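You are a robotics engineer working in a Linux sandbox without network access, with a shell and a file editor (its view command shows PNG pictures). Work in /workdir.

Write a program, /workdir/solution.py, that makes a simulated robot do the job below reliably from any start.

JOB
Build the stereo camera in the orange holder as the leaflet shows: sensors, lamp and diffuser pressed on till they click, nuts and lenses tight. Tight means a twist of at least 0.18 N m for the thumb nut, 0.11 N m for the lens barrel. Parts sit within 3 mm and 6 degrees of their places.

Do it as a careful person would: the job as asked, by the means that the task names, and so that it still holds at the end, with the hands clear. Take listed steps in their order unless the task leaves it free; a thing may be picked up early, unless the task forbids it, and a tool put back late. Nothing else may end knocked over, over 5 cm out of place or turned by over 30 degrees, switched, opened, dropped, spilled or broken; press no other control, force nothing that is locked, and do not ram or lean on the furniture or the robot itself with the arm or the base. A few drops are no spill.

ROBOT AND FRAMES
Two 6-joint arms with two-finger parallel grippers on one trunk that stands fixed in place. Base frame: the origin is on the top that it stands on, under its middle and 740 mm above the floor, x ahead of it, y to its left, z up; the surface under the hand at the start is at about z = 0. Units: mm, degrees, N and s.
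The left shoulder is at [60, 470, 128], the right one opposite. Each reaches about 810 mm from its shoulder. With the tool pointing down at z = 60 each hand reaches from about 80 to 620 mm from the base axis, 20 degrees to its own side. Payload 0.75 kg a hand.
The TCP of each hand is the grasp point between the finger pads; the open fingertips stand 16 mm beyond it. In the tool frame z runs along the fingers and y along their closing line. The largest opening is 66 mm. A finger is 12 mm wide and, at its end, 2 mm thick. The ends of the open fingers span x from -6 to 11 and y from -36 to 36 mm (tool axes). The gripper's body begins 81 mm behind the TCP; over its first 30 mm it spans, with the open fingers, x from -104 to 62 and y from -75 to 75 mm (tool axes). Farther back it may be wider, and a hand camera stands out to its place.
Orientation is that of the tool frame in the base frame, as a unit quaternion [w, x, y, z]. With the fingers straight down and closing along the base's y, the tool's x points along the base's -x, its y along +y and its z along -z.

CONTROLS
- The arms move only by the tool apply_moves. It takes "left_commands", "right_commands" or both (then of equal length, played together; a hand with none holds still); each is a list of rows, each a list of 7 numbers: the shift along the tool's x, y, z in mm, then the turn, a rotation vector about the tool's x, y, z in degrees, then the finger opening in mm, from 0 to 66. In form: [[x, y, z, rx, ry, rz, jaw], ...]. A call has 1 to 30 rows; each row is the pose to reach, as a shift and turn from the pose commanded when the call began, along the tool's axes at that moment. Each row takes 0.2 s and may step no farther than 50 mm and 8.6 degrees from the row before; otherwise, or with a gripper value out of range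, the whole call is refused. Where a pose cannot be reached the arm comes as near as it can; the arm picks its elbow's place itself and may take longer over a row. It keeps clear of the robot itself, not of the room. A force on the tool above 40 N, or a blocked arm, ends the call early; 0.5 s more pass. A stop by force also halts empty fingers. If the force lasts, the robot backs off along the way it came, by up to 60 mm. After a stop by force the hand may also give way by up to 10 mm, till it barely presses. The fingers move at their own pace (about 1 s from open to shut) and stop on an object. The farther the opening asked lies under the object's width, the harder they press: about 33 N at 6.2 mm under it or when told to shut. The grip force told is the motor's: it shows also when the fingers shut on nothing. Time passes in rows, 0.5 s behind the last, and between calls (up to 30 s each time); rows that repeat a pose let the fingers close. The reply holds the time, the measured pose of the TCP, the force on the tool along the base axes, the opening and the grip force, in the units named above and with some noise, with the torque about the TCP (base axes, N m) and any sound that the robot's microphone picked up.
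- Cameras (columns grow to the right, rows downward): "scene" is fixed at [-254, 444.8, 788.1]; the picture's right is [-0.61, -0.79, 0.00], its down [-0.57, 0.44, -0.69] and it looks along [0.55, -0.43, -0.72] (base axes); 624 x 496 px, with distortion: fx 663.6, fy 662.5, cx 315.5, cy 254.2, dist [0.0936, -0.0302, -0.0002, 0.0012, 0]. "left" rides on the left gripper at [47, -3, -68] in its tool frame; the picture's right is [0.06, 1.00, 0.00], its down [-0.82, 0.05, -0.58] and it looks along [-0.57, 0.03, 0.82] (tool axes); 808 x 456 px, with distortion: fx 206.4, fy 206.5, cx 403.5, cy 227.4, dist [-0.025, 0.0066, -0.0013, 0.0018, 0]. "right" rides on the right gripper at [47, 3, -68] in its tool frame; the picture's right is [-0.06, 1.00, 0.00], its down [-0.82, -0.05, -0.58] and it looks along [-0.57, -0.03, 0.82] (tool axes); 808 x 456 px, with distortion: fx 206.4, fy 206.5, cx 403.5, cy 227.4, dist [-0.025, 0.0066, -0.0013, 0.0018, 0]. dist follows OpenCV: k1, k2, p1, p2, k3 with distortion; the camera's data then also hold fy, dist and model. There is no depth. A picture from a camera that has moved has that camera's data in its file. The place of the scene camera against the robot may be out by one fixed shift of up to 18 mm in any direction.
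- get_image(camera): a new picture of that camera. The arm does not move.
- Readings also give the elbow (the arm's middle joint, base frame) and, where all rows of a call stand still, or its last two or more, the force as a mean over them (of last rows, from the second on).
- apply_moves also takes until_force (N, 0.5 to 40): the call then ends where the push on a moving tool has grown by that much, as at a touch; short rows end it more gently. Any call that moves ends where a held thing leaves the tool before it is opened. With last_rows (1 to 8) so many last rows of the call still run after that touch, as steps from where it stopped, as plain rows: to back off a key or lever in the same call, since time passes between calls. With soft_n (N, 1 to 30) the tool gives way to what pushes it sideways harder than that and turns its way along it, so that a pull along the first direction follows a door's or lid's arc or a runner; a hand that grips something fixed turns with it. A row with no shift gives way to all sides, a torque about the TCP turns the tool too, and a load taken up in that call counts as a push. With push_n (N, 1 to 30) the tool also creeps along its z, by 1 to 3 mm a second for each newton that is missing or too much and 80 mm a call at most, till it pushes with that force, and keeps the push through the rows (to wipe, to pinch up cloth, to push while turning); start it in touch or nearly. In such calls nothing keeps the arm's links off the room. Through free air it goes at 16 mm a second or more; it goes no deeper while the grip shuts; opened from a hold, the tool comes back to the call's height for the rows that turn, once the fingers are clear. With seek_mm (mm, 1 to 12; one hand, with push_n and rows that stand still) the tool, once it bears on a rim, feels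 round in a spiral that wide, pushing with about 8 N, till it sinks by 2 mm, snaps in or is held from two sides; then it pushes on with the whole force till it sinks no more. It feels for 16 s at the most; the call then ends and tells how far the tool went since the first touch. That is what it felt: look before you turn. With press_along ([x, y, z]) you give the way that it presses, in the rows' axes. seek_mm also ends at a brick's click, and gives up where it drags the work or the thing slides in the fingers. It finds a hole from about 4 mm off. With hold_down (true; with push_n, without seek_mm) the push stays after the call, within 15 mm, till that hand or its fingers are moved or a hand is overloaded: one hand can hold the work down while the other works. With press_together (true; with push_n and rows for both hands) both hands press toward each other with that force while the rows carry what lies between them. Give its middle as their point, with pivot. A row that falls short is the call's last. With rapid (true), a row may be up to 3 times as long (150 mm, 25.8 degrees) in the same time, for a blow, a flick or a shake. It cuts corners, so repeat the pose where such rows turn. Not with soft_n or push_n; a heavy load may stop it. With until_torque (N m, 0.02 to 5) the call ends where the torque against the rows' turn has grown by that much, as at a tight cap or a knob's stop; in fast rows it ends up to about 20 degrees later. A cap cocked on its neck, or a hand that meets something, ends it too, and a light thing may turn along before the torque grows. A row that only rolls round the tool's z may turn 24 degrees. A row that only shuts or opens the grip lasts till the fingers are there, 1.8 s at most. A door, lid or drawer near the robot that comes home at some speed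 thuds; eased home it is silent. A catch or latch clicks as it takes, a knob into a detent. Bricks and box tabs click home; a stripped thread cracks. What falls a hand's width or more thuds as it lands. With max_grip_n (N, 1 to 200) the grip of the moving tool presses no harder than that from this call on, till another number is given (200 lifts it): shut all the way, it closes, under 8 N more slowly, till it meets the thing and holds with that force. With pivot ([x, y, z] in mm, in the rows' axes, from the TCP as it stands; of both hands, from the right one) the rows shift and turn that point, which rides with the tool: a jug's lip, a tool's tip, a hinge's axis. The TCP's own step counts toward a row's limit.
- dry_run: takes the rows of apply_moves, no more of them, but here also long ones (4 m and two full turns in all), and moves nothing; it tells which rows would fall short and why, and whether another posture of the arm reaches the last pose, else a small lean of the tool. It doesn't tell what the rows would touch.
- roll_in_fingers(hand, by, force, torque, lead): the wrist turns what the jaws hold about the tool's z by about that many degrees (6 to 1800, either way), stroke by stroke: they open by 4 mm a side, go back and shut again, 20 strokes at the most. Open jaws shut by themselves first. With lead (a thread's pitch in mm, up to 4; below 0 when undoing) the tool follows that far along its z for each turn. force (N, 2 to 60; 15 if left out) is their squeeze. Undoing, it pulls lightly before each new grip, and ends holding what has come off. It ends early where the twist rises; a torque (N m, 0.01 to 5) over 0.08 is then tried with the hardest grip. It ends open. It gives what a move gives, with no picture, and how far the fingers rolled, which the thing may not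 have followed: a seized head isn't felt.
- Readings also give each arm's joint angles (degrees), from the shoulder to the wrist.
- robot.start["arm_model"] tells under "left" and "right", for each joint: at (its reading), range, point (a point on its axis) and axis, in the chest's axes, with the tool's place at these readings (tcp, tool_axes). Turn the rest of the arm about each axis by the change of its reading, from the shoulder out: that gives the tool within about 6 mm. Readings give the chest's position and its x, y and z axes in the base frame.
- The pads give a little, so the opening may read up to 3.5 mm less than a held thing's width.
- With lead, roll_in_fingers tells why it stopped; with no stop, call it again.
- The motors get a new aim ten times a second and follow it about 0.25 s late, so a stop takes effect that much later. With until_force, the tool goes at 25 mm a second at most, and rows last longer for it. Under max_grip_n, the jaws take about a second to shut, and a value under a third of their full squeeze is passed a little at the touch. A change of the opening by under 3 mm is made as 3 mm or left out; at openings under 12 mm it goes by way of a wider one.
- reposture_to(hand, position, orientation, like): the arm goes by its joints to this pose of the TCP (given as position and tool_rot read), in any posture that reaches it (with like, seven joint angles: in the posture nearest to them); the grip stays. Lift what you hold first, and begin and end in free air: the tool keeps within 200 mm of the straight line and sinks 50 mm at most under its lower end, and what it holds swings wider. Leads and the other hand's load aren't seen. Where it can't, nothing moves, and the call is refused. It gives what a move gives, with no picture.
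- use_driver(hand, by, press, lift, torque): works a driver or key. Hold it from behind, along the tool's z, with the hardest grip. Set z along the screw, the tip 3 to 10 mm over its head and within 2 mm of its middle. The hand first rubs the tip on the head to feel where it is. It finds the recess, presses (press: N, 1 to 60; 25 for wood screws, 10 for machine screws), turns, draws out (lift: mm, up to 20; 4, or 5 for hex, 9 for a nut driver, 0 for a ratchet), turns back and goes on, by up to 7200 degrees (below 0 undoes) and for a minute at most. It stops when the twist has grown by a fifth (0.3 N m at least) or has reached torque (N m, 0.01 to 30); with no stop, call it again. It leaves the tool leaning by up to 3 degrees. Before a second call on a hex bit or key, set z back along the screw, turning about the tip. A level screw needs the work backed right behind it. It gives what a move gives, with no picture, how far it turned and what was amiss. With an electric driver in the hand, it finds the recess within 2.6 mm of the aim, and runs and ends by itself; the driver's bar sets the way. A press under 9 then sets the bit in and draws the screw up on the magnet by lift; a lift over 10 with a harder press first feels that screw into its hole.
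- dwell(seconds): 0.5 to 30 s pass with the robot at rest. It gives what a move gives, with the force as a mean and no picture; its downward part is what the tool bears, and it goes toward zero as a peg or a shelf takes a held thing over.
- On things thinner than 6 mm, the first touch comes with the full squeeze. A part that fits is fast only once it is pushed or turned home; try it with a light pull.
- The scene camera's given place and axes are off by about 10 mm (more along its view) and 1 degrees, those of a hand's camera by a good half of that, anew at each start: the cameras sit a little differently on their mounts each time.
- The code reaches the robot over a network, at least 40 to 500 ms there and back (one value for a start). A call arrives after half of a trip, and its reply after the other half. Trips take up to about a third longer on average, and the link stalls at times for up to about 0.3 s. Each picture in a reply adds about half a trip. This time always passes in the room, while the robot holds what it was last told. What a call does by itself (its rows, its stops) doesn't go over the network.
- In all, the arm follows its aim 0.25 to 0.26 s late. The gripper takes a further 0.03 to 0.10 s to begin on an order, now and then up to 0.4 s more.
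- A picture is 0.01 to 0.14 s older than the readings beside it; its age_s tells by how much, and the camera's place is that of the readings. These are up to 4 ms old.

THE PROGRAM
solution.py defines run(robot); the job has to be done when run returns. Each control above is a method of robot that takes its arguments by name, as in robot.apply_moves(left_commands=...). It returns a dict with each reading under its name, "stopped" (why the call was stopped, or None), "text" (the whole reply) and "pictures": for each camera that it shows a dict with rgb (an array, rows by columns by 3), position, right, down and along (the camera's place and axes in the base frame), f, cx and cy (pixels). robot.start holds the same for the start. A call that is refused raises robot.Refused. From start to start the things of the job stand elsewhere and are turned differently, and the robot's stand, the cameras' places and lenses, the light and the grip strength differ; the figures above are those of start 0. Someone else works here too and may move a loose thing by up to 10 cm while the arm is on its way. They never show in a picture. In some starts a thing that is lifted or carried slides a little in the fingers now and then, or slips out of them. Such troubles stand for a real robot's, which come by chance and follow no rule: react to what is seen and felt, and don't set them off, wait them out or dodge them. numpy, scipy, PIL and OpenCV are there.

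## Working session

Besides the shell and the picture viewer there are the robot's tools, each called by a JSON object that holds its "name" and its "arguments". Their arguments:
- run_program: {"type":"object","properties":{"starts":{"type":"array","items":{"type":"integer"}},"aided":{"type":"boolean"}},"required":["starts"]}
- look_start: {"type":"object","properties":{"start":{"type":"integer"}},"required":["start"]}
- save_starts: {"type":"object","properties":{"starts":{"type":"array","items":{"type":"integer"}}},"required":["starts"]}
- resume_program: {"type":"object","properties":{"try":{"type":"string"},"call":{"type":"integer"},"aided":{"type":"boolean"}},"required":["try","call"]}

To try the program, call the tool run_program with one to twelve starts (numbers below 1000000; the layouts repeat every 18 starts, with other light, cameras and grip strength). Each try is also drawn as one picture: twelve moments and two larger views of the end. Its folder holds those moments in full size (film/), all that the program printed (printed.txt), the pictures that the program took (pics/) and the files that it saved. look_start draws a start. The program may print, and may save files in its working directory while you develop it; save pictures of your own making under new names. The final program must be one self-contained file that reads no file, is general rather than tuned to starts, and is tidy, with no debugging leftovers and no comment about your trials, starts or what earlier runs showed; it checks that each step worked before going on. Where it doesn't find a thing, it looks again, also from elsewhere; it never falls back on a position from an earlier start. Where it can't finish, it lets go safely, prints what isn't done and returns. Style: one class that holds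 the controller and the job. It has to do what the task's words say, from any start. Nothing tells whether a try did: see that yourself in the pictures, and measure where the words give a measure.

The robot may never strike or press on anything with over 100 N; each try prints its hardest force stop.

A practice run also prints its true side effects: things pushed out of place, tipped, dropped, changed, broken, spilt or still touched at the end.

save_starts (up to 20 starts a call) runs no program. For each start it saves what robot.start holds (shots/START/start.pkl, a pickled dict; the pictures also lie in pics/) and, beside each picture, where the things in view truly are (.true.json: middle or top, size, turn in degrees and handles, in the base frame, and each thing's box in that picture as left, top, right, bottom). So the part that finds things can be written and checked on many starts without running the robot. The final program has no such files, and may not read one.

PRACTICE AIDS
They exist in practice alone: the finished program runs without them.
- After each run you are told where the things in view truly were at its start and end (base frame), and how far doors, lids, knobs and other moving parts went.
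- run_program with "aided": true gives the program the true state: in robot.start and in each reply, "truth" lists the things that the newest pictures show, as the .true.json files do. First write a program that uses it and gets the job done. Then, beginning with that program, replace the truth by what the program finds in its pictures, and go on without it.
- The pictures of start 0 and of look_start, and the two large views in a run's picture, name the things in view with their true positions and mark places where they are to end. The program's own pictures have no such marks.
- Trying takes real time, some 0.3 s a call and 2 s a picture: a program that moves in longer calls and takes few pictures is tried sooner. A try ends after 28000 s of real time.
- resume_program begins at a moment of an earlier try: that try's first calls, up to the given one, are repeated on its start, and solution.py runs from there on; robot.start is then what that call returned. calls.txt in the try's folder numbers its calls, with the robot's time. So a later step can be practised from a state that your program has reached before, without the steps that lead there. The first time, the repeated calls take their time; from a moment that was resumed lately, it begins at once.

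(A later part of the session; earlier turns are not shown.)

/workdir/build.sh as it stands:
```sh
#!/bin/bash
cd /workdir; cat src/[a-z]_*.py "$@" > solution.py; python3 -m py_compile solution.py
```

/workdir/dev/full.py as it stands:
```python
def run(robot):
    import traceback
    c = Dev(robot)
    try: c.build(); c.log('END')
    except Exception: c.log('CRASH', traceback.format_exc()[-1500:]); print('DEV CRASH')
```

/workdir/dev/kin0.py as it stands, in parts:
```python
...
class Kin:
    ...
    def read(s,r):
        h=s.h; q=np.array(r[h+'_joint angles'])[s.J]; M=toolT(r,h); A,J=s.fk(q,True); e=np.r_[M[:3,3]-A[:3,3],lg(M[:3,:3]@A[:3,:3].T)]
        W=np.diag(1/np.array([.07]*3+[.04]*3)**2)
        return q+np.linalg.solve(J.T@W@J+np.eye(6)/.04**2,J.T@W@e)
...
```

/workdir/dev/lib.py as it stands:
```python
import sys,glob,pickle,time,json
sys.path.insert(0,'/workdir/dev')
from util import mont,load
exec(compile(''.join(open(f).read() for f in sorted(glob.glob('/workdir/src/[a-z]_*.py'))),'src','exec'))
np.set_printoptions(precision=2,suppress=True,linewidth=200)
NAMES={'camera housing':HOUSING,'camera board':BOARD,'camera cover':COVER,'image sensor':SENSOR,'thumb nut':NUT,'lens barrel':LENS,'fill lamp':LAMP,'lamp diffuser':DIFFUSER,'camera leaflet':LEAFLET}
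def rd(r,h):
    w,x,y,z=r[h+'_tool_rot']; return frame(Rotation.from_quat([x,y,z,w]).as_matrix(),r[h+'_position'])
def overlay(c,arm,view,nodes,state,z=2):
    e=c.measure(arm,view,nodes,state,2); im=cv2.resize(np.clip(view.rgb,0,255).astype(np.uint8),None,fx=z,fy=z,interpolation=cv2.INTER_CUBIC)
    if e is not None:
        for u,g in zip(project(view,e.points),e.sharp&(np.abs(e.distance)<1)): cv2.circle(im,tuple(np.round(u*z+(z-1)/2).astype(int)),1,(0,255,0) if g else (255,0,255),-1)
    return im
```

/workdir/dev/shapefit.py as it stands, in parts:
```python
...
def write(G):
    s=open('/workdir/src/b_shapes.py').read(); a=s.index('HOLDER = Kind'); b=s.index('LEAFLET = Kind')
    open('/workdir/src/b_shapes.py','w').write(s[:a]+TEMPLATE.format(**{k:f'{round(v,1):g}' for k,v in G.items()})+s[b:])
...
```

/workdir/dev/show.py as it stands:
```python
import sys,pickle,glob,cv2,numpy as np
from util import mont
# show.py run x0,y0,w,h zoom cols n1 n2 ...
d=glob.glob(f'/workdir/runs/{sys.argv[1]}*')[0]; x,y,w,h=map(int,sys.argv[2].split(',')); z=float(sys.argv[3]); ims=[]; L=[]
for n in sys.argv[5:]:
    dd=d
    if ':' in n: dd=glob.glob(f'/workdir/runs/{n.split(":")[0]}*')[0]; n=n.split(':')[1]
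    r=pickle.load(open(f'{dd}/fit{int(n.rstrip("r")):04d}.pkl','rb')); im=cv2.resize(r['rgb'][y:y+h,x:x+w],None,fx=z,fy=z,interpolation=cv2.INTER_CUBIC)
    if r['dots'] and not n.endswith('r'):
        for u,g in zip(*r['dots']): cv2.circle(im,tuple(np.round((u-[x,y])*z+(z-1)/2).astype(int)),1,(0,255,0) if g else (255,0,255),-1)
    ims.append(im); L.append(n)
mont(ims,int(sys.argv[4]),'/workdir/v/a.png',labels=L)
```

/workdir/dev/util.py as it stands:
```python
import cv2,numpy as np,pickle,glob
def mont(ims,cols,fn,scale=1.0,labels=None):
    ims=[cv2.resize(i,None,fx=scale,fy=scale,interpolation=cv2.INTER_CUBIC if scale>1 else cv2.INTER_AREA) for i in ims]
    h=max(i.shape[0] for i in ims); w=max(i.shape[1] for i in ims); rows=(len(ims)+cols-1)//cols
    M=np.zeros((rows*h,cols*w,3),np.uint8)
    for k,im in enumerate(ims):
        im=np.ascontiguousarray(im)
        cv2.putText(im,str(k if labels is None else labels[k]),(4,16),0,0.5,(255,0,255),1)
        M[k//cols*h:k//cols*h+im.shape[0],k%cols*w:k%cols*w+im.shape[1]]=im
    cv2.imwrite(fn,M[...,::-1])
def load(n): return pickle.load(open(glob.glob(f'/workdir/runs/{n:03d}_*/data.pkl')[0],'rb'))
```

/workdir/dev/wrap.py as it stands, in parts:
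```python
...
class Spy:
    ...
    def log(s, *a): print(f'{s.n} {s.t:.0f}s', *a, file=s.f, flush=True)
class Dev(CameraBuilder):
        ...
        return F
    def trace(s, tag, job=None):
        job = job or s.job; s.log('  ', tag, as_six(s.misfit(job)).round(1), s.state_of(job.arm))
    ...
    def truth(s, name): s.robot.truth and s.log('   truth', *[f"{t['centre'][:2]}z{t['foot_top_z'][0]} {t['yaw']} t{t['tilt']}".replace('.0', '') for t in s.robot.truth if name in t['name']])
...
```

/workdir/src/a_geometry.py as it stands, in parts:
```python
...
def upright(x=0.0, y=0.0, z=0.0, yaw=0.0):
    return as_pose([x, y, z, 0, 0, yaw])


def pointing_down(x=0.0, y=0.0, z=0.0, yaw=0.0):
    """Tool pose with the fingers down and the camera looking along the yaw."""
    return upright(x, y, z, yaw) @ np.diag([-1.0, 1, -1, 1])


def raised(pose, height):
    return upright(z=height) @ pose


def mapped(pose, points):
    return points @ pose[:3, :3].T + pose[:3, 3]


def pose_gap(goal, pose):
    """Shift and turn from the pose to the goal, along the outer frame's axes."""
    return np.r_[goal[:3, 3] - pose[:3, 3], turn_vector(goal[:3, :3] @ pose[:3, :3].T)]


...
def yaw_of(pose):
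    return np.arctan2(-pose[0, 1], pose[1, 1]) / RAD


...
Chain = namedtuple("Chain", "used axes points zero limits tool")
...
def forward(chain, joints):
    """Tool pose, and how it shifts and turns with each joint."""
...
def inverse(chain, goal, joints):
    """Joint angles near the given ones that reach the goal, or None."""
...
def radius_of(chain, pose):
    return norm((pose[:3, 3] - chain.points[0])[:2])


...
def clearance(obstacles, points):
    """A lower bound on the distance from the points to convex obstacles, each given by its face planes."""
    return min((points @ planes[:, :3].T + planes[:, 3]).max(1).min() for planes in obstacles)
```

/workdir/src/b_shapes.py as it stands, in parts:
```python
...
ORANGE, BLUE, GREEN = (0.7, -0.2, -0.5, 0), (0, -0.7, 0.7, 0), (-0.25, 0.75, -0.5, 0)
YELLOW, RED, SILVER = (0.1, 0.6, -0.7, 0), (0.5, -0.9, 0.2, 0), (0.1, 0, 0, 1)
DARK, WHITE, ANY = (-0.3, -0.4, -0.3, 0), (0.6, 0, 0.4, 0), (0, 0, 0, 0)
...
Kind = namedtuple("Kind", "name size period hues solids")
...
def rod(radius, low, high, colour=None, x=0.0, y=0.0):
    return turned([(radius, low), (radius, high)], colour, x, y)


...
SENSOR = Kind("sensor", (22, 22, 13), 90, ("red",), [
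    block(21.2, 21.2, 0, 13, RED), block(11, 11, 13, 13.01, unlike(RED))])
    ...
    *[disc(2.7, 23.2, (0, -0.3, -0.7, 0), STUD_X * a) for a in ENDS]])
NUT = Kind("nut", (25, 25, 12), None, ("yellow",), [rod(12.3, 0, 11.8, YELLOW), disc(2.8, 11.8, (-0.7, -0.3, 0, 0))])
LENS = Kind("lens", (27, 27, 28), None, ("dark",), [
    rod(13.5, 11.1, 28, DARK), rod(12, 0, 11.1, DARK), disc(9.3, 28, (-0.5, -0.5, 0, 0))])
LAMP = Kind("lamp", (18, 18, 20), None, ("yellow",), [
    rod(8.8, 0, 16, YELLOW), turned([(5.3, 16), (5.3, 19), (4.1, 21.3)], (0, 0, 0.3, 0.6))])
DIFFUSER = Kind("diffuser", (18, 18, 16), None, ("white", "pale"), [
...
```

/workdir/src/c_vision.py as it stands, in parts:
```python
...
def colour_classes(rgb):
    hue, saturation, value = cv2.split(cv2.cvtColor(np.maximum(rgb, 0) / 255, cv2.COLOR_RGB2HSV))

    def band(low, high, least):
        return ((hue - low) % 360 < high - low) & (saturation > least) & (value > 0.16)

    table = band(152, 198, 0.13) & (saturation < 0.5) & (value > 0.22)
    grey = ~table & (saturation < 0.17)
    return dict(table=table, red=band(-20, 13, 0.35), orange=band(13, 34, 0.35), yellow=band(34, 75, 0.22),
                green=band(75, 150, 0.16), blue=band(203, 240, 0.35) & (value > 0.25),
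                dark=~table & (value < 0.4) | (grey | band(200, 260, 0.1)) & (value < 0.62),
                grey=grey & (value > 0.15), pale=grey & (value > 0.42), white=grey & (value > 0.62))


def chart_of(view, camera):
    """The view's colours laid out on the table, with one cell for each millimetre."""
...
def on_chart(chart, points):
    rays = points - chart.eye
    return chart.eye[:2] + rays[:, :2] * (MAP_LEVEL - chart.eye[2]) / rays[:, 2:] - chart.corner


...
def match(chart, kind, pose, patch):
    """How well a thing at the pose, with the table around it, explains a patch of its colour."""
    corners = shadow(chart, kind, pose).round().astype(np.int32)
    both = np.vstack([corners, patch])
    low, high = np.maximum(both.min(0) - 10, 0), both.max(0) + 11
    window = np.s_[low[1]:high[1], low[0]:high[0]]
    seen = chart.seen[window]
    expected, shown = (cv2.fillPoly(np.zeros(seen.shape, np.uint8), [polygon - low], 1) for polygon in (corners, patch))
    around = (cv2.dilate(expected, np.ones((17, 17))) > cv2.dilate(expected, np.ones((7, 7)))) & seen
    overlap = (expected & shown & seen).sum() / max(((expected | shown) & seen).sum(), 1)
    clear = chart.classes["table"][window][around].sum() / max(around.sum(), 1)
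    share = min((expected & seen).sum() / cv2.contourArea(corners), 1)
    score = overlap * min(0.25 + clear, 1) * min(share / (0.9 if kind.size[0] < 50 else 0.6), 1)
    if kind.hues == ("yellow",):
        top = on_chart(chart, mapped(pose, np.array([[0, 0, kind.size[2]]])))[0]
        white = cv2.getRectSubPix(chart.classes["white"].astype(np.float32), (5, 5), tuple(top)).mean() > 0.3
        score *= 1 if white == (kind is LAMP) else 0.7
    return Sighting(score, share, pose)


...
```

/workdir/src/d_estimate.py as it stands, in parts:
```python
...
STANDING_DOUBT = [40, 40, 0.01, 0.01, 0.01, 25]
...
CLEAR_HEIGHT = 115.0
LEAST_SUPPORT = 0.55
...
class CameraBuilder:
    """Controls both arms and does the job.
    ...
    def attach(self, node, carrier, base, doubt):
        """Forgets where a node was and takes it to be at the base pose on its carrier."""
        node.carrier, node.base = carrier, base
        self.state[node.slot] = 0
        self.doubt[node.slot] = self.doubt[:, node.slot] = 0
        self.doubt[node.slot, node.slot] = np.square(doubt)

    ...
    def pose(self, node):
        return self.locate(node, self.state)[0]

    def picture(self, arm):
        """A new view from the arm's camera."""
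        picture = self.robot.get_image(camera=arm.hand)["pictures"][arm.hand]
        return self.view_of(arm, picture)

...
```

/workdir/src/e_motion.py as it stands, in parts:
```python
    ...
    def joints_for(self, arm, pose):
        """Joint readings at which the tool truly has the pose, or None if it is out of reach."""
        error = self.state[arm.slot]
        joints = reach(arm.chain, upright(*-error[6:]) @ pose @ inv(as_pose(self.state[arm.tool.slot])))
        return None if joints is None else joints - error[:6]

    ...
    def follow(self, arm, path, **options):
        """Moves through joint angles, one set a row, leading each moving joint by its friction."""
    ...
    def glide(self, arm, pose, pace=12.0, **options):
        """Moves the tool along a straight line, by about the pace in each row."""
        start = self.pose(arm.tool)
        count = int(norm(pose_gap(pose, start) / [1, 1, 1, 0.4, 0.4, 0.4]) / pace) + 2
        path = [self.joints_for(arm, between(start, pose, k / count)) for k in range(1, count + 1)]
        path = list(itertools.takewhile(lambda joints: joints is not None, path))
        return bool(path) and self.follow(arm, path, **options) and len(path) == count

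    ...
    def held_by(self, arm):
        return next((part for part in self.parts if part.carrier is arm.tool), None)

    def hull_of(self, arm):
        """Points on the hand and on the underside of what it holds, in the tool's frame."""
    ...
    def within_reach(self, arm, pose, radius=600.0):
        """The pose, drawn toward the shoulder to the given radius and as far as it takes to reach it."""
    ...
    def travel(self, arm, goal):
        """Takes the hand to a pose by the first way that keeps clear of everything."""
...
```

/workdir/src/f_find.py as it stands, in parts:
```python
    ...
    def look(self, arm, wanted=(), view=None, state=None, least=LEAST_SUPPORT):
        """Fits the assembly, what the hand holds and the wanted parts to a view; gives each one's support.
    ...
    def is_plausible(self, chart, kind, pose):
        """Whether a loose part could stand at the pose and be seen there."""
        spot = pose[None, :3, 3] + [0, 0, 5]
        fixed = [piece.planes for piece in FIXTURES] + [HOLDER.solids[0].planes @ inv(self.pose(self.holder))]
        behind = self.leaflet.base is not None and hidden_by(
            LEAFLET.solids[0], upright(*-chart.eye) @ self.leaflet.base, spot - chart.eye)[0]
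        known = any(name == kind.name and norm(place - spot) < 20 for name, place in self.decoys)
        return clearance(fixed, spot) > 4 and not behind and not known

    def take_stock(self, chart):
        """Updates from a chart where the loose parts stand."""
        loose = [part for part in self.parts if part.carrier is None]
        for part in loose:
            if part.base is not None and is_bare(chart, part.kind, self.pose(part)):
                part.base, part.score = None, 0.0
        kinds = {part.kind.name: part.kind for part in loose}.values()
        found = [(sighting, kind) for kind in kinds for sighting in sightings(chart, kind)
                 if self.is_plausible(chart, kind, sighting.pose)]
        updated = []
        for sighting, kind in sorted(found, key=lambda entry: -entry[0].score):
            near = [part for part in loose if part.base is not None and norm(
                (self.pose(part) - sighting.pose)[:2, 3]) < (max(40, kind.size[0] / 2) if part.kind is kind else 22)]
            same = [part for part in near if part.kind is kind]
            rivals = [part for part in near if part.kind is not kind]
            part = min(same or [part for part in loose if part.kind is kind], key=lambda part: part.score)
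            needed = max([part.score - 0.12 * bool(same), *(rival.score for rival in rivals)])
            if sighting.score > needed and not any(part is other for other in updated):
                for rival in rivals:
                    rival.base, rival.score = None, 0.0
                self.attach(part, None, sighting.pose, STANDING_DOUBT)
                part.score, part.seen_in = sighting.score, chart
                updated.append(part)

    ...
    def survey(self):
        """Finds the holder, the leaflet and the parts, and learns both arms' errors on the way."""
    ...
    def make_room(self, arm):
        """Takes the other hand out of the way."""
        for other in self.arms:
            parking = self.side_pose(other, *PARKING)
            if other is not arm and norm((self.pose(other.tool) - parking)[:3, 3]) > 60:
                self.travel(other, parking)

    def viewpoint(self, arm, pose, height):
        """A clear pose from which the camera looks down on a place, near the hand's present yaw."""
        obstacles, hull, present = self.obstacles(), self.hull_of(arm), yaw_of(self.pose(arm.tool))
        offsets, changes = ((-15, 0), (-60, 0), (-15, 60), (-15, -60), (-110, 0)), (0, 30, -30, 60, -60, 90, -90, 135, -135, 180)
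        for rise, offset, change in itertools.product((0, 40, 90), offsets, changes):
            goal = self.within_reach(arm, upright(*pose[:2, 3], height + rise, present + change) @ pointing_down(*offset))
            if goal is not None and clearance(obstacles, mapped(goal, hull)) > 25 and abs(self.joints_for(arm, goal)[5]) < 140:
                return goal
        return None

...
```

```bash
cd /workdir; python3 - <<'EOF'
s=open('src/b_shapes.py').read()
s=s.replace("YELLOW, RED, SILVER = (0.1, 0.6, -0.7, 0),","BRASS, RED, SILVER = (0.4, 0.3, -0.58, 0),")
s=s.replace("rod(12.3, 0, 11.8, YELLOW)","rod(12.3, 0, 11.8, BRASS)").replace("rod(8.8, 0, 16, YELLOW)","rod(8.8, 0, 16, BRASS)")
s=s.replace('''NUT = Kind("nut", (25, 25, 12), None, ("yellow",), [rod''','''NUT = Kind("nut", (25, 25, 12), None, ("yellow", "gleaming"), [
    rod''').replace('(18, 18, 20), None, ("yellow",)','(18, 18, 20), None, ("yellow", "gleaming")')
open('src/b_shapes.py','w').write(s)
s=open('src/c_vision.py').read()
s=s.replace('''    return dict(table=table, red=band(-20, 13, 0.35), orange=band(13, 34, 0.35), yellow=band(34, 75, 0.22),
                green=''','''    yellow = band(34, 75, 0.22)
    return dict(table=table, red=band(-20, 13, 0.35), orange=band(13, 34, 0.35), yellow=yellow,
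                gleaming=yellow | (grey | band(20, 90, 0.1)) & (value > 0.78),
                green=''')
s=s.replace('''    if kind.hues == ("yellow",):
        top = on_chart(chart, mapped(pose, np.array([[0, 0, kind.size[2]]])))[0]
        white = cv2.getRectSubPix(chart.classes["white"].astype(np.float32), (5, 5), tuple(top)).mean() > 0.3
        score *= 1 if white == (kind is LAMP) else 0.7
''','''    if "yellow" in kind.hues:
        top = on_chart(chart, mapped(pose, np.array([[0, 0, kind.size[2]]])))[0]
        bulb = cv2.getRectSubPix(chart.classes["white"].astype(np.float32), (5, 5), tuple(top)).mean() > 0.3
        yellow = chart.classes["yellow"][window][shown > 0].mean()
        score *= 0.9 if yellow < 0.35 else 1 if bulb == (kind is LAMP) else 0.7
''')
open('src/c_vision.py','w').write(s)
s=open('src/f_find.py').read()
s=s.replace('''        return clearance(fixed, spot) > 4 and not behind and not known
''','''        near = pose[0, 3] > -60 and min(radius_of(arm.chain, pose) for arm in self.arms) < 700
        return clearance(fixed, spot) > 4 and near and not behind and not known
''')
a=s.index('    def viewpoint')
s=s[:a]+'''    def viewpoint(self, arm, pose, height, setback):
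        """A clear pose from which the camera looks down on a place, near the hand's present yaw."""
        obstacles, hull, present = self.obstacles(), self.hull_of(arm), yaw_of(self.pose(arm.tool))
        offsets = [(-setback - back, aside) for back, aside in ((0, 0), (45, 0), (0, 60), (0, -60), (95, 0))]
        for rise, offset, change in itertools.product((0, 40, 90), offsets, (0, 30, -30, 60, -60, 90, -90, 135, -135, 180)):
            goal = self.within_reach(arm, upright(*pose[:2, 3], height + rise, present + change) @ pointing_down(*offset))
            if goal is not None and clearance(obstacles, mapped(goal, hull)) > 25 and abs(self.joints_for(arm, goal)[5]) < 140:
                return goal
        return None

    def inspect(self, arm, part):
        """Looks at a loose part from above and measures its pose. Tells whether it was there."""
        low = 170 if part.kind.size[0] > 50 else CLEAR_HEIGHT
        for height, setback in ((low, 15), (low + 40, 80)):
            goal = self.viewpoint(arm, self.pose(part), height, setback)
            if goal is None or not self.travel(arm, goal):
                continue
            view = self.picture(arm)
            part.score = 0.0
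            self.take_stock(chart_of(view, self.pose(arm.camera)))
            if part.base is None:
                return False
            for twist in (0, 30, 30) if part.kind is SENSOR else (0,):
                self.attach(part, None, self.pose(part) @ upright(yaw=twist), STANDING_DOUBT)
                if self.look(arm, [part], view, least=LEAST_SUPPORT if part.score else 0.8):
                    return True
        self.decoys.append((part.kind.name, self.pose(part)[:3, 3]))
        part.base, part.score = None, 0.0
        return False
'''
s=s.replace("part.score, part.seen_in = sighting.score, chart","part.score = sighting.score")
open('src/f_find.py','w').write(s)
s=open('dev/wrap.py').read()
s=s.replace('''    def trace(s, tag''','''    def follow(s, arm, path, **k):
        q0, c0, b = arm.joints.copy(), inverse(arm.chain, arm.aim, arm.joints), arm.bias.copy()
        r = CameraBuilder.follow(s, arm, path, **k)
        pickle.dump(dict(n=s.robot.n, hand=arm.hand, q0=q0, c0=c0, bias=b, path=np.array(path), q=arm.joints, c=inverse(arm.chain, arm.aim, arm.joints), ok=r, by=sys._getframe(1).f_code.co_name,
                         held=s.held_by(arm) and s.held_by(arm).kind.name, chain=tuple(arm.chain), F=s.reply[arm.hand+'_wrist_force']), open('moves.pkl', 'ab'))
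        return r
    def trace(s, tag''')
open('dev/wrap.py','w').write(s)
open('dev/exp11.py','w').write('''def run(robot):
    import traceback
    c = Dev(robot); rng=np.random.default_rng(1)
    try:
        c.survey(); T=[t for t in robot.start['truth']]
        for p in c.parts: c.log('stock', p.kind.name, None if p.base is None else p.base[:2,3].round(), round(p.score,2))
        todo=[p for p in c.parts if p.base is not None]
        for arm in c.arms:
            c.make_room(arm)
            mine=[p for p in todo if p.base is not None and min(c.arms,key=lambda a:radius_of(a.chain,c.pose(p))) is arm]
            for k,p in enumerate(mine):
                todo=[q for q in todo if q is not p]
                if p.base is None: continue
                c.inspect(arm,p); c.log('seen',p.kind.name,round(p.score,2),round(getattr(p,'support',0),2)); c.truth(p.kind.name)
            for x,y in ((330,-30*np.sign(arm.chain.points[0,1])),(300,200*np.sign(arm.chain.points[0,1]))):
                g=c.within_reach(arm,pointing_down(x,y,115,0)); c.travel(arm,g); g=raised(g,-20); c.glide(arm,g,pace=5)
                for k in range(6):
                    g=upright(*rng.normal(0,1.5,3))@g; j=c.joints_for(arm,g)
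                    if j is not None: c.follow(arm,[(arm.joints+j)/2,j])
        c.log('END')
    except Exception: c.log('CRASH', traceback.format_exc()[-1500:]); print('DEV CRASH')
''')
EOF
./build.sh dev/wrap.py dev/exp11.py
```

```text
(no output)
```

{"name": "run_program", "arguments": {"starts": [1,2,40,41,42,43,44,45], "aided": true}}

```text
start 1: the program ran to its end; ended at 152 s after 72 calls; force stops 0; side effects: none; picture: runs/025_start1/film.png
truly, at the start (base frame, mm): camera housing middle [47.0, 264.0, 24.0], turned -12.0 degrees; camera board middle [339.0, 405.0, 8.0], turned -62.0 degrees; camera cover middle [477.0, -189.0, 15.0], turned 112.0 degrees; image sensor middle [510.0, 521.0, 7.0], turned 117.0 degrees; thumb nut middle [275.0, 280.0, 6.0], turned 168.0 degrees; lens barrel middle [259.0, -265.0, 14.0], turned -164.0 degrees; image sensor middle [277.0, 192.0, 7.0], turned -141.0 degrees; thumb nut middle [247.0, 87.0, 6.0], turned -35.0 degrees; lens barrel middle [155.0, 132.0, 14.0], turned -11.0 degrees; fill lamp middle [237.0, -108.0, 11.0], turned -178.0 degrees; lamp diffuser middle [229.0, -26.0, 8.0], turned 26.0 degrees; camera leaflet middle [534.0, 234.0, 133.0], turned -94.0 degrees
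truly, at the end (base frame, mm): camera housing middle [47.0, 264.0, 24.0], turned -12.0 degrees; camera board middle [339.0, 405.0, 8.0], turned -62.0 degrees; camera cover middle [477.0, -189.0, 15.0], turned 112.0 degrees; image sensor middle [510.0, 521.0, 7.0], turned 117.0 degrees; thumb nut middle [275.0, 280.0, 6.0], turned 168.0 degrees; lens barrel middle [259.0, -265.0, 14.0], turned -164.0 degrees; image sensor middle [277.0, 192.0, 7.0], turned -141.0 degrees; thumb nut middle [247.0, 87.0, 6.0], turned -35.0 degrees; lens barrel middle [155.0, 132.0, 14.0], turned -11.0 degrees; fill lamp middle [237.0, -108.0, 11.0], turned -178.0 degrees; lamp diffuser middle [229.0, -26.0, 8.0], turned 26.0 degrees; camera leaflet middle [534.0, 234.0, 133.0], turned -94.0 degrees

start 2: the program ran to its end; ended at 145 s after 70 calls; force stops 0; side effects: none; picture: runs/025_start2/film.png
truly, at the start (base frame, mm): camera housing middle [101.0, 276.0, 24.0], turned -92.0 degrees; camera board middle [448.0, 355.0, 8.0], turned 4.0 degrees; camera cover middle [403.0, -389.0, 15.0], turned 142.0 degrees; image sensor middle [259.0, 91.0, 7.0], turned -145.0 degrees; thumb nut middle [130.0, -203.0, 6.0], turned 159.0 degrees; lens barrel middle [172.0, -97.0, 14.0], turned -87.0 degrees; image sensor middle [374.0, 163.0, 7.0], turned 77.0 degrees; thumb nut middle [165.0, -152.0, 6.0], turned -119.0 degrees; lens barrel middle [251.0, 12.0, 14.0], turned 91.0 degrees; fill lamp middle [378.0, -214.0, 11.0], turned -160.0 degrees; lamp diffuser middle [268.0, -323.0, 8.0], turned -180.0 degrees; camera leaflet middle [571.0, -40.0, 133.0], turned -90.0 degrees
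truly, at the end (base frame, mm): camera housing middle [101.0, 276.0, 24.0], turned -92.0 degrees; camera board middle [448.0, 355.0, 8.0], turned 4.0 degrees; camera cover middle [403.0, -389.0, 15.0], turned 142.0 degrees; image sensor middle [259.0, 91.0, 7.0], turned -145.0 degrees; thumb nut middle [130.0, -203.0, 6.0], turned 159.0 degrees; lens barrel middle [172.0, -97.0, 14.0], turned -87.0 degrees; image sensor middle [374.0, 163.0, 7.0], turned 77.0 degrees; thumb nut middle [165.0, -152.0, 6.0], turned -119.0 degrees; lens barrel middle [251.0, 12.0, 14.0], turned 91.0 degrees; fill lamp middle [378.0, -214.0, 11.0], turned -160.0 degrees; lamp diffuser middle [268.0, -323.0, 8.0], turned -180.0 degrees; camera leaflet middle [571.0, -40.0, 133.0], turned -90.0 degrees

start 40: the program ran to its end; ended at 157 s after 70 calls; force stops 0; side effects: none; picture: runs/025_start40/film.png
truly, at the start (base frame, mm): camera housing middle [62.0, 276.0, 24.0], turned 69.0 degrees; camera board middle [333.0, 371.0, 8.0], turned -85.0 degrees; camera cover middle [404.0, -260.0, 15.0], turned 9.0 degrees; image sensor middle [239.0, 282.0, 7.0], turned -179.0 degrees; thumb nut middle [235.0, -301.0, 6.0], turned -45.0 degrees; lens barrel middle [183.0, -131.0, 14.0], turned -49.0 degrees; image sensor middle [400.0, 469.0, 7.0], turned -79.0 degrees; thumb nut middle [127.0, -80.0, 6.0], turned 73.0 degrees; lens barrel middle [175.0, 63.0, 14.0], turned -173.0 degrees; fill lamp middle [413.0, -12.0, 11.0], turned -101.0 degrees; lamp diffuser middle [357.0, -103.0, 8.0], turned 164.0 degrees; camera leaflet middle [543.0, 179.0, 133.0], turned -91.0 degrees
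truly, at the end (base frame, mm): camera housing middle [62.0, 276.0, 24.0], turned 69.0 degrees; camera board middle [333.0, 371.0, 8.0], turned -85.0 degrees; camera cover middle [404.0, -260.0, 15.0], turned 9.0 degrees; image sensor middle [239.0, 282.0, 7.0], turned -179.0 degrees; thumb nut middle [235.0, -301.0, 6.0], turned -45.0 degrees; lens barrel middle [183.0, -131.0, 14.0], turned -49.0 degrees; image sensor middle [400.0, 469.0, 7.0], turned -79.0 degrees; thumb nut middle [127.0, -80.0, 6.0], turned 73.0 degrees; lens barrel middle [175.0, 63.0, 14.0], turned -173.0 degrees; fill lamp middle [413.0, -12.0, 11.0], turned -101.0 degrees; lamp diffuser middle [357.0, -103.0, 8.0], turned 164.0 degrees; camera leaflet middle [543.0, 179.0, 133.0], turned -91.0 degrees

start 41: the program ran to its end; ended at 153 s after 70 calls; force stops 0; side effects: none; picture: runs/025_start41/film.png
truly, at the start (base frame, mm): camera housing middle [180.0, 341.0, 24.0], turned -16.0 degrees; camera board middle [381.0, 1.0, 8.0], turned 101.0 degrees; camera cover middle [412.0, -238.0, 15.0], turned -86.0 degrees; image sensor middle [289.0, 192.0, 7.0], turned 72.0 degrees; thumb nut middle [270.0, -108.0, 6.0], turned 8.0 degrees; lens barrel middle [212.0, -400.0, 14.0], turned -58.0 degrees; image sensor middle [152.0, 216.0, 7.0], turned 106.0 degrees; thumb nut middle [329.0, -203.0, 6.0], turned 168.0 degrees; lens barrel middle [338.0, -132.0, 14.0], turned 22.0 degrees; fill lamp middle [252.0, -234.0, 11.0], turned -119.0 degrees; lamp diffuser middle [202.0, -329.0, 8.0], turned -99.0 degrees; camera leaflet middle [536.0, 140.0, 133.0], turned -90.0 degrees
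truly, at the end (base frame, mm): camera housing middle [180.0, 341.0, 24.0], turned -16.0 degrees; camera board middle [381.0, 1.0, 8.0], turned 101.0 degrees; camera cover middle [412.0, -238.0, 15.0], turned -86.0 degrees; image sensor middle [289.0, 192.0, 7.0], turned 72.0 degrees; thumb nut middle [270.0, -108.0, 6.0], turned 8.0 degrees; lens barrel middle [212.0, -400.0, 14.0], turned -58.0 degrees; image sensor middle [152.0, 216.0, 7.0], turned 106.0 degrees; thumb nut middle [329.0, -203.0, 6.0], turned 168.0 degrees; lens barrel middle [338.0, -132.0, 14.0], turned 22.0 degrees; fill lamp middle [252.0, -234.0, 11.0], turned -119.0 degrees; lamp diffuser middle [202.0, -329.0, 8.0], turned -99.0 degrees; camera leaflet middle [536.0, 140.0, 133.0], turned -90.0 degrees

start 42: the program ran to its end; ended at 161 s after 70 calls; force stops 0; side effects: none; picture: runs/025_start42/film.png
truly, at the start (base frame, mm): camera housing middle [96.0, 197.0, 24.0], turned 67.0 degrees; camera board middle [312.0, 215.0, 8.0], turned -123.0 degrees; camera cover middle [497.0, -325.0, 15.0], turned 175.0 degrees; image sensor middle [504.0, 268.0, 7.0], turned -157.0 degrees; thumb nut middle [423.0, 8.0, 6.0], turned -178.0 degrees; lens barrel middle [237.0, -223.0, 14.0], turned 4.0 degrees; image sensor middle [529.0, 357.0, 7.0], turned -120.0 degrees; thumb nut middle [300.0, -338.0, 6.0], turned -153.0 degrees; lens barrel middle [445.0, -398.0, 14.0], turned -80.0 degrees; fill lamp middle [275.0, -129.0, 11.0], turned 85.0 degrees; lamp diffuser middle [271.0, -172.0, 8.0], turned 3.0 degrees; camera leaflet middle [570.0, -8.0, 133.0], turned -91.0 degrees
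truly, at the end (base frame, mm): camera housing middle [96.0, 197.0, 24.0], turned 67.0 degrees; camera board middle [312.0, 215.0, 8.0], turned -123.0 degrees; camera cover middle [497.0, -325.0, 15.0], turned 175.0 degrees; image sensor middle [504.0, 268.0, 7.0], turned -157.0 degrees; thumb nut middle [423.0, 8.0, 6.0], turned -178.0 degrees; lens barrel middle [237.0, -223.0, 14.0], turned 4.0 degrees; image sensor middle [529.0, 357.0, 7.0], turned -120.0 degrees; thumb nut middle [300.0, -338.0, 6.0], turned -153.0 degrees; lens barrel middle [445.0, -398.0, 14.0], turned -80.0 degrees; fill lamp middle [275.0, -129.0, 11.0], turned 85.0 degrees; lamp diffuser middle [271.0, -172.0, 8.0], turned 3.0 degrees; camera leaflet middle [570.0, -8.0, 133.0], turned -91.0 degrees

start 43: the program ran to its end; ended at 164 s after 71 calls; force stops 0; side effects: none; picture: runs/025_start43/film.png
truly, at the start (base frame, mm): camera housing middle [199.0, 208.0, 24.0], turned -115.0 degrees; camera board middle [358.0, 399.0, 8.0], turned -126.0 degrees; camera cover middle [235.0, -4.0, 15.0], turned 133.0 degrees; image sensor middle [578.0, 352.0, 7.0], turned -36.0 degrees; thumb nut middle [399.0, -46.0, 6.0], turned -96.0 degrees; lens barrel middle [153.0, -223.0, 14.0], turned 83.0 degrees; image sensor middle [512.0, 444.0, 7.0], turned -15.0 degrees; thumb nut middle [321.0, 159.0, 6.0], turned 94.0 degrees; lens barrel middle [450.0, 98.0, 14.0], turned -44.0 degrees; fill lamp middle [436.0, -102.0, 11.0], turned -59.0 degrees; lamp diffuser middle [465.0, -321.0, 8.0], turned -148.0 degrees; camera leaflet middle [628.0, 68.0, 133.0], turned -92.0 degrees
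truly, at the end (base frame, mm): camera housing middle [199.0, 208.0, 24.0], turned -115.0 degrees; camera board middle [358.0, 399.0, 8.0], turned -126.0 degrees; camera cover middle [235.0, -4.0, 15.0], turned 133.0 degrees; thumb nut middle [399.0, -46.0, 6.0], turned -96.0 degrees; lens barrel middle [153.0, -223.0, 14.0], turned 83.0 degrees; image sensor middle [512.0, 444.0, 7.0], turned -15.0 degrees; thumb nut middle [321.0, 159.0, 6.0], turned 94.0 degrees; lens barrel middle [450.0, 98.0, 14.0], turned -44.0 degrees; fill lamp middle [436.0, -102.0, 11.0], turned -59.0 degrees; lamp diffuser middle [465.0, -321.0, 8.0], turned -148.0 degrees; camera leaflet middle [628.0, 68.0, 133.0], turned -92.0 degrees

start 44: the program ran to its end; ended at 168 s after 82 calls; force stops 0; side effects: none; picture: runs/025_start44/film.png
truly, at the start (base frame, mm): camera housing middle [186.0, 291.0, 24.0], turned -11.0 degrees; camera board middle [403.0, 432.0, 8.0], turned 8.0 degrees; camera cover middle [535.0, -363.0, 15.0], turned -63.0 degrees; image sensor middle [281.0, 202.0, 7.0], turned 30.0 degrees; thumb nut middle [437.0, -181.0, 6.0], turned -22.0 degrees; lens barrel middle [465.0, -23.0, 14.0], turned -139.0 degrees; image sensor middle [327.0, 70.0, 7.0], turned 141.0 degrees; thumb nut middle [333.0, -360.0, 6.0], turned 91.0 degrees; lens barrel middle [317.0, -157.0, 14.0], turned -80.0 degrees; fill lamp middle [335.0, -66.0, 11.0], turned 151.0 degrees; lamp diffuser middle [209.0, -177.0, 8.0], turned 106.0 degrees; camera leaflet middle [614.0, 7.0, 133.0], turned -86.0 degrees
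truly, at the end (base frame, mm): camera housing middle [186.0, 291.0, 24.0], turned -11.0 degrees; camera board middle [403.0, 432.0, 8.0], turned 8.0 degrees; camera cover middle [535.0, -363.0, 15.0], turned -63.0 degrees; image sensor middle [281.0, 202.0, 7.0], turned 30.0 degrees; thumb nut middle [437.0, -181.0, 6.0], turned -22.0 degrees; lens barrel middle [465.0, -23.0, 14.0], turned -139.0 degrees; image sensor middle [327.0, 70.0, 7.0], turned 141.0 degrees; thumb nut middle [333.0, -360.0, 6.0], turned 91.0 degrees; lens barrel middle [317.0, -157.0, 14.0], turned -80.0 degrees; fill lamp middle [335.0, -66.0, 11.0], turned 151.0 degrees; lamp diffuser middle [209.0, -177.0, 8.0], turned 106.0 degrees; camera leaflet middle [614.0, 7.0, 133.0], turned -86.0 degrees

start 45: the program ran to its end; ended at 208 s after 89 calls; force stops 0; side effects: none; picture: runs/025_start45/film.png
truly, at the start (base frame, mm): camera housing middle [322.0, 379.0, 24.0], turned -61.0 degrees; camera board middle [51.0, 205.0, 8.0], turned 54.0 degrees; camera cover middle [274.0, -191.0, 15.0], turned -123.0 degrees; image sensor middle [470.0, 519.0, 7.0], turned 128.0 degrees; thumb nut middle [47.0, -162.0, 6.0], turned -163.0 degrees; lens barrel middle [113.0, -89.0, 14.0], turned -174.0 degrees; image sensor middle [219.0, 166.0, 7.0], turned -111.0 degrees; thumb nut middle [179.0, 51.0, 6.0], turned -178.0 degrees; lens barrel middle [232.0, 92.0, 14.0], turned 90.0 degrees; fill lamp middle [124.0, 80.0, 11.0], turned -35.0 degrees; lamp diffuser middle [145.0, -257.0, 8.0], turned -153.0 degrees; camera leaflet middle [539.0, 130.0, 133.0], turned -90.0 degrees
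truly, at the end (base frame, mm): camera housing middle [322.0, 379.0, 24.0], turned -61.0 degrees; camera board middle [51.0, 205.0, 8.0], turned 54.0 degrees; camera cover middle [274.0, -191.0, 15.0], turned -123.0 degrees; image sensor middle [470.0, 519.0, 7.0], turned 128.0 degrees; thumb nut middle [47.0, -162.0, 6.0], turned -163.0 degrees; lens barrel middle [113.0, -89.0, 14.0], turned -174.0 degrees; image sensor middle [219.0, 166.0, 7.0], turned -111.0 degrees; thumb nut middle [179.0, 51.0, 6.0], turned -178.0 degrees; lens barrel middle [232.0, 92.0, 14.0], turned 90.0 degrees; fill lamp middle [124.0, 80.0, 11.0], turned -35.0 degrees; lamp diffuser middle [145.0, -257.0, 8.0], turned -153.0 degrees; camera leaflet middle [539.0, 130.0, 133.0], turned -90.0 degrees
```

```bash
cd /workdir; for d in runs/025*; do echo "== $d"; grep -E "stock" $d/log.txt | awk '{printf "%s:%s ", substr($4,1,4), $NF}'; echo; grep -E " seen " $d/log.txt | awk '{printf "%s:%s/%s ", substr($4,1,4), $5,$6}'; echo; grep -E "False|\*|CRASH" $d/log.txt | cut -c1-160; done
cat > dev/mv1.py <<'EOF'
from lib import *
def moves(pat):
    for f in sorted(glob.glob(f'/workdir/runs/{pat}/moves.pkl')):
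        h=open(f,'rb')
        while True:
            try: m=pickle.load(h)
            except EOFError: break
            m['run']=f.split('/')[-2]; m['chain']=Chain(*m['chain']); yield m
if __name__=='__main__':
  M=[m for m in moves('025*') if m['ok']]
  import collections
  G=collections.defaultdict(list)
  for m in M: G[m['run'],m['hand']].append(m)
  for k,ms in G.items():
    out=[]
    for j in range(5):
        rows=[]
        for m in ms:
            w=np.diff(m['path'],axis=0,prepend=[m['q0']]); s=np.sign(w[-1,j])*(np.abs(w[:,j]).sum()>.08); ch=m['chain']
            if abs(w[-3:,j].sum())<.3: continue
            rows.append((s,(m['q']-m['path'][-1]-m['bias'])[j],radius_of(ch,forward(ch,m['q'])[0])))
        r=np.array(rows); A=np.c_[np.ones(len(r)),r[:,0]]; x=np.linalg.lstsq(A,r[:,1],rcond=None)[0]
        out.append(f'{x[0]:5.2f} {x[1]:5.2f} ({(r[:,1]-A@x).std():.2f})')
    print(k[0][4:],k[1][0],len(ms),' | '.join(out))
EOF
cd dev; python3 mv1.py
```

```text
== runs/025_start1
hous:0.97 boar:0.93 sens:0.86 sens:0.87 cove:0.98 nut:0.87 nut:0.86 lens:0.89 lens:0.84 lamp:0.91 diff:0.96 
hous:0.95/0.85 boar:0.99/0.89 sens:0.87/0.87 sens:0.92/1.0 nut:0.93/0.81 nut:0.93/0.81 lens:0.8/0.9 cove:0.97/0.83 lens:0.84/0.9 lamp:0.67/0.96 diff:0.97/1.0 
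== runs/025_start2
hous:0.85 boar:0.98 sens:0.84 sens:0.89 cove:0.98 nut:0.93 nut:0.93 lens:0.8 lens:0.78 lamp:0.94 diff:0.87 
hous:0.9/0.88 boar:0.98/0.91 sens:0.89/1.0 sens:0.91/1.0 lens:0.82/0.94 cove:0.98/0.99 nut:0.94/0.79 nut:0.96/0.79 lens:0.82/0.9 lamp:0.68/0.95 diff:0.98/1.0 
== runs/025_start40
hous:0.86 boar:0.98 sens:0.92 sens:0.88 cove:0.98 nut:0.86 nut:0.86 lens:0.89 lens:0.95 lamp:0.93 diff:0.8 
hous:0.83/0.92 boar:0.98/0.91 sens:0.9/1.0 sens:0.9/1.0 lens:0.86/0.9 cove:0.97/0.99 nut:0.93/0.79 nut:0.87/0.75 lens:0.79/0.81 lamp:0.67/0.95 diff:0.93/1.0 
== runs/025_start41
hous:0.96 boar:0.95 sens:0.77 sens:0.88 cove:0.98 nut:0.84 nut:0.7 lens:0.72 lens:0.88 lamp:0.96 diff:0.88 
hous:0.9/0.87 boar:0.99/0.91 sens:0.92/1.0 sens:0.91/1.0 cove:0.98/0.92 nut:0.94/0.81 nut:0.85/0.77 lens:0.87/0.89 lens:0.9/0.89 lamp:0.68/0.96 diff:0.96/1.0 
== runs/025_start42
hous:0.96 boar:0.97 sens:0.81 sens:0.77 cove:0.96 nut:0.87 nut:0.82 lens:0.72 lens:0.87 lamp:0.93 diff:0.95 
hous:0.97/0.95 boar:0.99/0.93 sens:0.91/1.0 sens:0.92/1.0 cove:0.97/0.97 nut:0.94/0.81 nut:0.93/0.79 lens:0.82/0.89 lens:0.87/0.88 lamp:0.67/0.95 diff:0.97/1.0 
== runs/025_start43
hous:0.9 boar:0.95 sens:0.82 sens:0.78 cove:0.98 nut:0.94 nut:0.87 lens:0.94 lens:0.8 lamp:0.93 diff:0.92 
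hous:0.97/0.84 boar:0.98/0.91 sens:0.9/0.98 sens:0.92/0.97 nut:0.62/0.63 lens:0.0/0.82 nut:0.93/0.81 lens:0.85/0.95 lamp:0.67/0.96 diff:0.95/1.0 
== runs/025_start44
hous:0.97 boar:0.98 sens:0.87 sens:0.92 cove:0.87 nut:0.92 nut:0.9 lens:0.87 lens:0.83 lamp:0.74 diff:0.85 
hous:0.95/0.89 boar:0.98/0.94 sens:0.87/1.0 sens:0.92/0.85 cove:0.99/0.84 nut:0.96/0.79 nut:0.97/0.79 lens:0.87/0.9 lens:0.95/0.88 lamp:0.52/0.88 diff:0.98/1.0 
== runs/025_start45
hous:0.96 boar:0.97 sens:0.91 sens:0.82 cove:0.98 nut:0.88 nut:0.96 lens:0.82 lens:0.78 lamp:0.95 diff:0.97 
hous:0.92/0.75 boar:0.97/0.69 sens:0.92/0.98 sens:0.9/0.82 nut:0.96/0.79 lens:0.66/0.79 lamp:0.94/0.79 cove:0.97/0.81 nut:0.93/0.77 lens:0.87/0.92 diff:0.97/1.0 Traceback (most recent call last):
  File "/workdir/dev/mv1.py", line 22, in <module>
    r=np.array(rows); A=np.c_[np.ones(len(r)),r[:,0]]; x=np.linalg.lstsq(A,r[:,1],rcond=None)[0]
                                              ~^^^^^
IndexError: too many indices for array: array is 1-dimensional, but 2 were indexed
```

```bash
cd /workdir/dev; grep -B3 -E " seen (nut 0.62|lens 0.0)" ../runs/025_start43/log.txt | cut -c1-150; grep -B2 -E " seen (lamp|nut)" ../runs/025_start44/log.txt | grep fit | cut -c1-150;  grep -B2 -E " seen (lamp|lens)" ../runs/025_start45/log.txt | grep fit | cut -c1-150; sed -i 's/r=np.array(rows); A/\n        if len(rows)<3: out.append("-"); continue\n        r=np.array(rows); A/' mv1.py; python3 mv1.py
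```

```text
24 61s travel l [330. 172. 115.] gap [ 0.7 -0.5 -1.1  0.3  0.3  0. ] -> True 
25 61s   fit l d [ 0.1 -0.2 -0.6  0.2  0.1 -0.1] hold:0.99 nut:0.63
25 61s inspect l nut [315.1 159.8   0.   -0.    0.   86.6] -> True 
25 61s seen nut 0.62 0.63
--
28 67s travel l [502. 153. 155.] gap [-0.5  1.4  1.7  0.2 -0.2  0. ] -> True 
29 67s   fit l d [-0.1 -0.   0.3  0.   0.1 -0. ] hold:0.96 lens:0.82
29 67s inspect l lens [444.8  99.    0.   -0.   -0.  134.2] -> True 
29 67s seen lens 0.0 0.82
56 121s   fit r d [ 0.7  0.2 -0.4 -0.2 -0.1  0.1] hold:0.90 nut:0.79
58 124s   fit r d [ 0.4 -4.6 -0.9  0.1 -0.4  0. ] hold:1.00 nut:0.79
64 133s   fit r d [ 0.   0.2 -0.2 -0.1  0.   0. ] hold:0.98 lamp:0.88
44 101s   fit l d [ 0.  -0.1  0.  -0.1  0.  -0. ] hold:0.99 lens:0.79
46 108s   fit l d [ 0.1 -0.   0.   0.  -0.   0. ] hold:0.95 lamp:0.79
71 170s   fit r d [ 0.4 -0.2 -0.2 -0.1  0.1 -0.1] hold:0.96 lens:0.92
start1 l 27  0.01 -0.02 (0.10) | -0.08  0.07 (0.14) |  0.07  0.11 (0.12) | - | -0.07  0.16 (0.12)
start1 r 24  0.02 -0.02 (0.09) | -0.11  0.21 (0.21) | -0.05  0.11 (0.28) | - |  0.07  0.21 (0.20)
start2 l 25 -0.01 -0.01 (0.08) | -0.14  0.10 (0.18) |  0.12  0.03 (0.23) | - | -0.06  0.07 (0.19)
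start2 r 26  0.01 -0.02 (0.15) | -0.12  0.16 (0.11) | -0.00  0.03 (0.25) | - |  0.02  0.08 (0.25)
start40 l 25  0.07 -0.01 (0.10) | -0.07  0.02 (0.27) |  0.11  0.01 (0.34) | - | -0.11  0.11 (0.26)
start40 r 26  0.03 -0.01 (0.10) |  0.02  0.25 (0.33) | -0.18  0.17 (0.41) | - |  0.17  0.17 (0.26)
start41 l 24 -0.02  0.02 (0.11) | -0.01  0.17 (0.17) | -0.21  0.23 (0.22) | - |  0.19  0.27 (0.20)
start41 r 27 -0.04 -0.04 (0.11) | -0.00  0.16 (0.10) | -0.08  0.10 (0.17) | - |  0.09  0.14 (0.12)
start42 l 24  0.01 -0.01 (0.07) | -0.15  0.10 (0.16) |  0.13 -0.00 (0.17) | - | -0.15  0.07 (0.09)
start42 r 27  0.02  0.00 (0.09) | -0.06  0.03 (0.22) | -0.12  0.04 (0.26) | - |  0.13  0.15 (0.19)
start43 l 27 -0.00  0.08 (0.06) |  0.03  0.04 (0.28) | -0.24 -0.10 (0.53) | - |  0.12 -0.13 (0.36)
start43 r 24  0.07  0.03 (0.15) | -0.13  0.19 (0.23) | -0.25  0.51 (0.54) | - |  0.23  0.39 (0.39)
start44 l 27 -0.06  0.04 (0.16) | -0.08  0.05 (0.22) | -0.07  0.15 (0.38) | - |  0.06  0.11 (0.31)
start44 r 30 -0.06  0.01 (0.12) | -0.02  0.17 (0.20) | -0.13  0.27 (0.35) | - |  0.03  0.24 (0.24)
start45 l 31 -0.01  0.05 (0.14) | -0.02  0.07 (0.25) | -0.07 -0.07 (0.47) | - |  0.02  0.04 (0.29)
start45 r 28 -0.05 -0.07 (0.23) | -0.05  0.20 (0.27) | -0.13  0.20 (0.49) | - |  0.09  0.20 (0.34)
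```

```bash
cd /workdir/dev; cat > mv2.py <<'EOF'
from mv1 import *
M=[m for m in moves('025*') if m['ok']]
for j in (0,1,2,4):
  print('joint',j)
  for lo,hi in ((0.08,.2),(.2,.5),(.5,1.5),(1.5,5),(5,200)):
    rows=[]
    for m in M:
        w=np.diff(m['path'],axis=0,prepend=[m['q0']]); ch=m['chain']; s=np.sign(w[-1,j])
        k=len(w)
        while k>0 and np.sign(w[k-1,j])==s: k-=1
        run=abs(w[k:,j].sum())
        if lo<=run<hi: rows.append((s,(m['q']-m['path'][-1]-m['bias'])[j],(radius_of(ch,forward(ch,m['q'])[0])-450)/100,abs(w[-1,j])))
    r=np.array(rows)
    if len(r)<6: continue
    A=np.c_[np.ones(len(r)),r[:,0],r[:,2],r[:,0]*r[:,2]]; x=np.linalg.lstsq(A,r[:,1],rcond=None)[0]
    print(' ',lo,hi,len(r),x,'sd',r[:,1].std().round(2),(r[:,1]-A@x).std().round(2))
for m in [m for m in M if m['run']=='025_start43' and m['hand']=='right'][-16:]:
    print(m['by'][:6],len(m['path']),'want',(m['path'][-1]-m['q0'])[[0,1,2,4]],'err',(m['q']-m['path'][-1])[[0,1,2,4]],'lag',(m['q']-m['c'])[[0,1,2,4]],'mm',pose_gap(forward(m['chain'],m['q'])[0],forward(m['chain'],m['path'][-1])[0])[:3].round(1),round(m['q'][2]))
EOF
python3 mv2.py;  python3 show.py 025_start43 300,60,200,170 2 5 25 29 025_start44:56 025_start44:64 025_start45:46
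```

```text
joint 0
  0.08 0.2 106 [-0.01  0.01  0.   -0.  ] sd 0.07 0.07
  0.2 0.5 31 [-0.   -0.05 -0.01 -0.03] sd 0.09 0.08
  0.5 1.5 18 [0.08 0.07 0.07 0.05] sd 0.17 0.15
  1.5 5 13 [ 0.   -0.04 -0.04  0.03] sd 0.11 0.09
  5 200 173 [-0.02  0.02 -0.01  0.01] sd 0.13 0.13
joint 1
  0.08 0.2 43 [-0.09  0.18 -0.05  0.1 ] sd 0.28 0.18
  0.2 0.5 69 [-0.12  0.15 -0.07  0.05] sd 0.25 0.19
  0.5 1.5 63 [-0.07  0.11 -0.06  0.06] sd 0.31 0.25
  1.5 5 33 [-0.08  0.27  0.01  0.1 ] sd 0.28 0.16
  5 200 179 [-0.13  0.19 -0.05  0.07] sd 0.25 0.22
joint 2
  0.08 0.2 27 [ 0.03  0.04 -0.   -0.01] sd 0.22 0.22
  0.2 0.5 66 [-0.06  0.08 -0.07  0.01] sd 0.25 0.23
  0.5 1.5 60 [-0.09  0.05 -0.1  -0.  ] sd 0.45 0.44
  1.5 5 44 [-0.06  0.06 -0.21  0.15] sd 0.41 0.4
  5 200 199 [ 0.    0.16 -0.08  0.13] sd 0.39 0.35
joint 4
  0.08 0.2 50 [ 0.01  0.15 -0.01  0.02] sd 0.24 0.2
  0.2 0.5 77 [ 0.07  0.1   0.06 -0.01] sd 0.26 0.23
  0.5 1.5 74 [ 0.06  0.11  0.04 -0.03] sd 0.28 0.25
  1.5 5 65 [ 0.06  0.08  0.05 -0.03] sd 0.25 0.23
  5 200 121 [0.02 0.18 0.03 0.04] sd 0.34 0.28
travel 14 want [ 40.15  36.2  -61.6   25.72] err [-0.11  0.38 -2.07  1.55] lag [-0.11  2.29 -1.73  1.55] mm [ 1.2 -0.7  7. ] 28
glide 7 want [ 0.11 -1.58  8.22 -6.49] err [ 0.07 -0.74  1.47 -0.9 ] lag [ 0.07  1.17  1.82 -0.9 ] mm [-1.2 -0.6 -0.4] 38
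run 2 want [-0.13 -0.36  0.56 -0.03] err [ 0.05 -0.73  0.4  -0.03] lag [ 0.05  1.17  0.75 -0.03] mm [-0.9 -0.4  5.1] 39
run 2 want [-0.16  0.08  1.02 -0.73] err [-0.03  0.04 -0.13  0.14] lag [-0.03  1.93  0.21  0.15] mm [ 0.3 -0.2  0.4] 39
run 2 want [-0.03 -0.55  1.12 -0.62] err [ 0.06 -0.27 -0.1   0.02] lag [0.06 1.62 0.24 0.02] mm [0.1 0.5 3.1] 40
run 2 want [-0.07  0.3   0.18 -0.13] err [ 0.08 -0.21 -0.55  0.48] lag [ 0.08  1.68 -0.2   0.48] mm [-0.6  0.6  4.9] 40
run 2 want [-0.09  0.85 -0.76  0.18] err [ 0.08  0.15 -0.3   0.19] lag [0.08 2.05 0.04 0.19] mm [-0.6  0.7  0.1] 39
run 2 want [ 0.08 -0.03  0.21 -0.22] err [-0.02 -0.05 -0.1   0.06] lag [-0.02  1.85  0.25  0.06] mm [0.1 0.1 1. ] 39
travel 11 want [-13.4  -42.51  65.41 -22.8 ] err [ 0.12 -0.32  0.15 -0.14] lag [ 0.12  0.75  0.5  -0.14] mm [-0.6  0.3  1.3] 105
glide 6 want [-0.12  1.73  2.08 -3.49] err [-0.04 -0.09  0.18 -0.09] lag [-0.04  0.98  0.53 -0.09] mm [-0.1 -0.8 -0.2] 107
run 2 want [-0.27 -0.06 -0.26  0.32] err [-0.01  0.03 -0.33  0.17] lag [-0.01  1.09  0.02  0.17] mm [1.  0.7 1.4] 106
run 2 want [-0.18 -0.23  0.7  -0.34] err [-0.06 -0.1  -0.18  0.15] lag [-0.06  0.97  0.17  0.15] mm [0.5 0.2 1.4] 107
run 2 want [ 0.09  0.27  0.25 -0.39] err [0.08 0.05 0.13 0.05] lag [0.08 1.12 0.48 0.05] mm [-1.3 -0.  -0.9] 107
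run 2 want [ 0.13 -0.16  0.16 -0.23] err [ 0.07 -0.12 -0.07  0.01] lag [0.07 0.94 0.28 0.01] mm [0.1 0.6 1.1] 107
run 2 want [ 0.01  0.5   0.08 -0.39] err [-0.02 -0.01 -0.06 -0.05] lag [-0.02  1.06  0.29 -0.05] mm [0.5 0.2 0.3] 107
run 2 want [ 0.17  0.32 -0.27  0.07] err [-0.1   0.15  0.05 -0.11] lag [-0.1   1.23  0.4  -0.11] mm [ 0.6 -0.6 -1.2] 107
```

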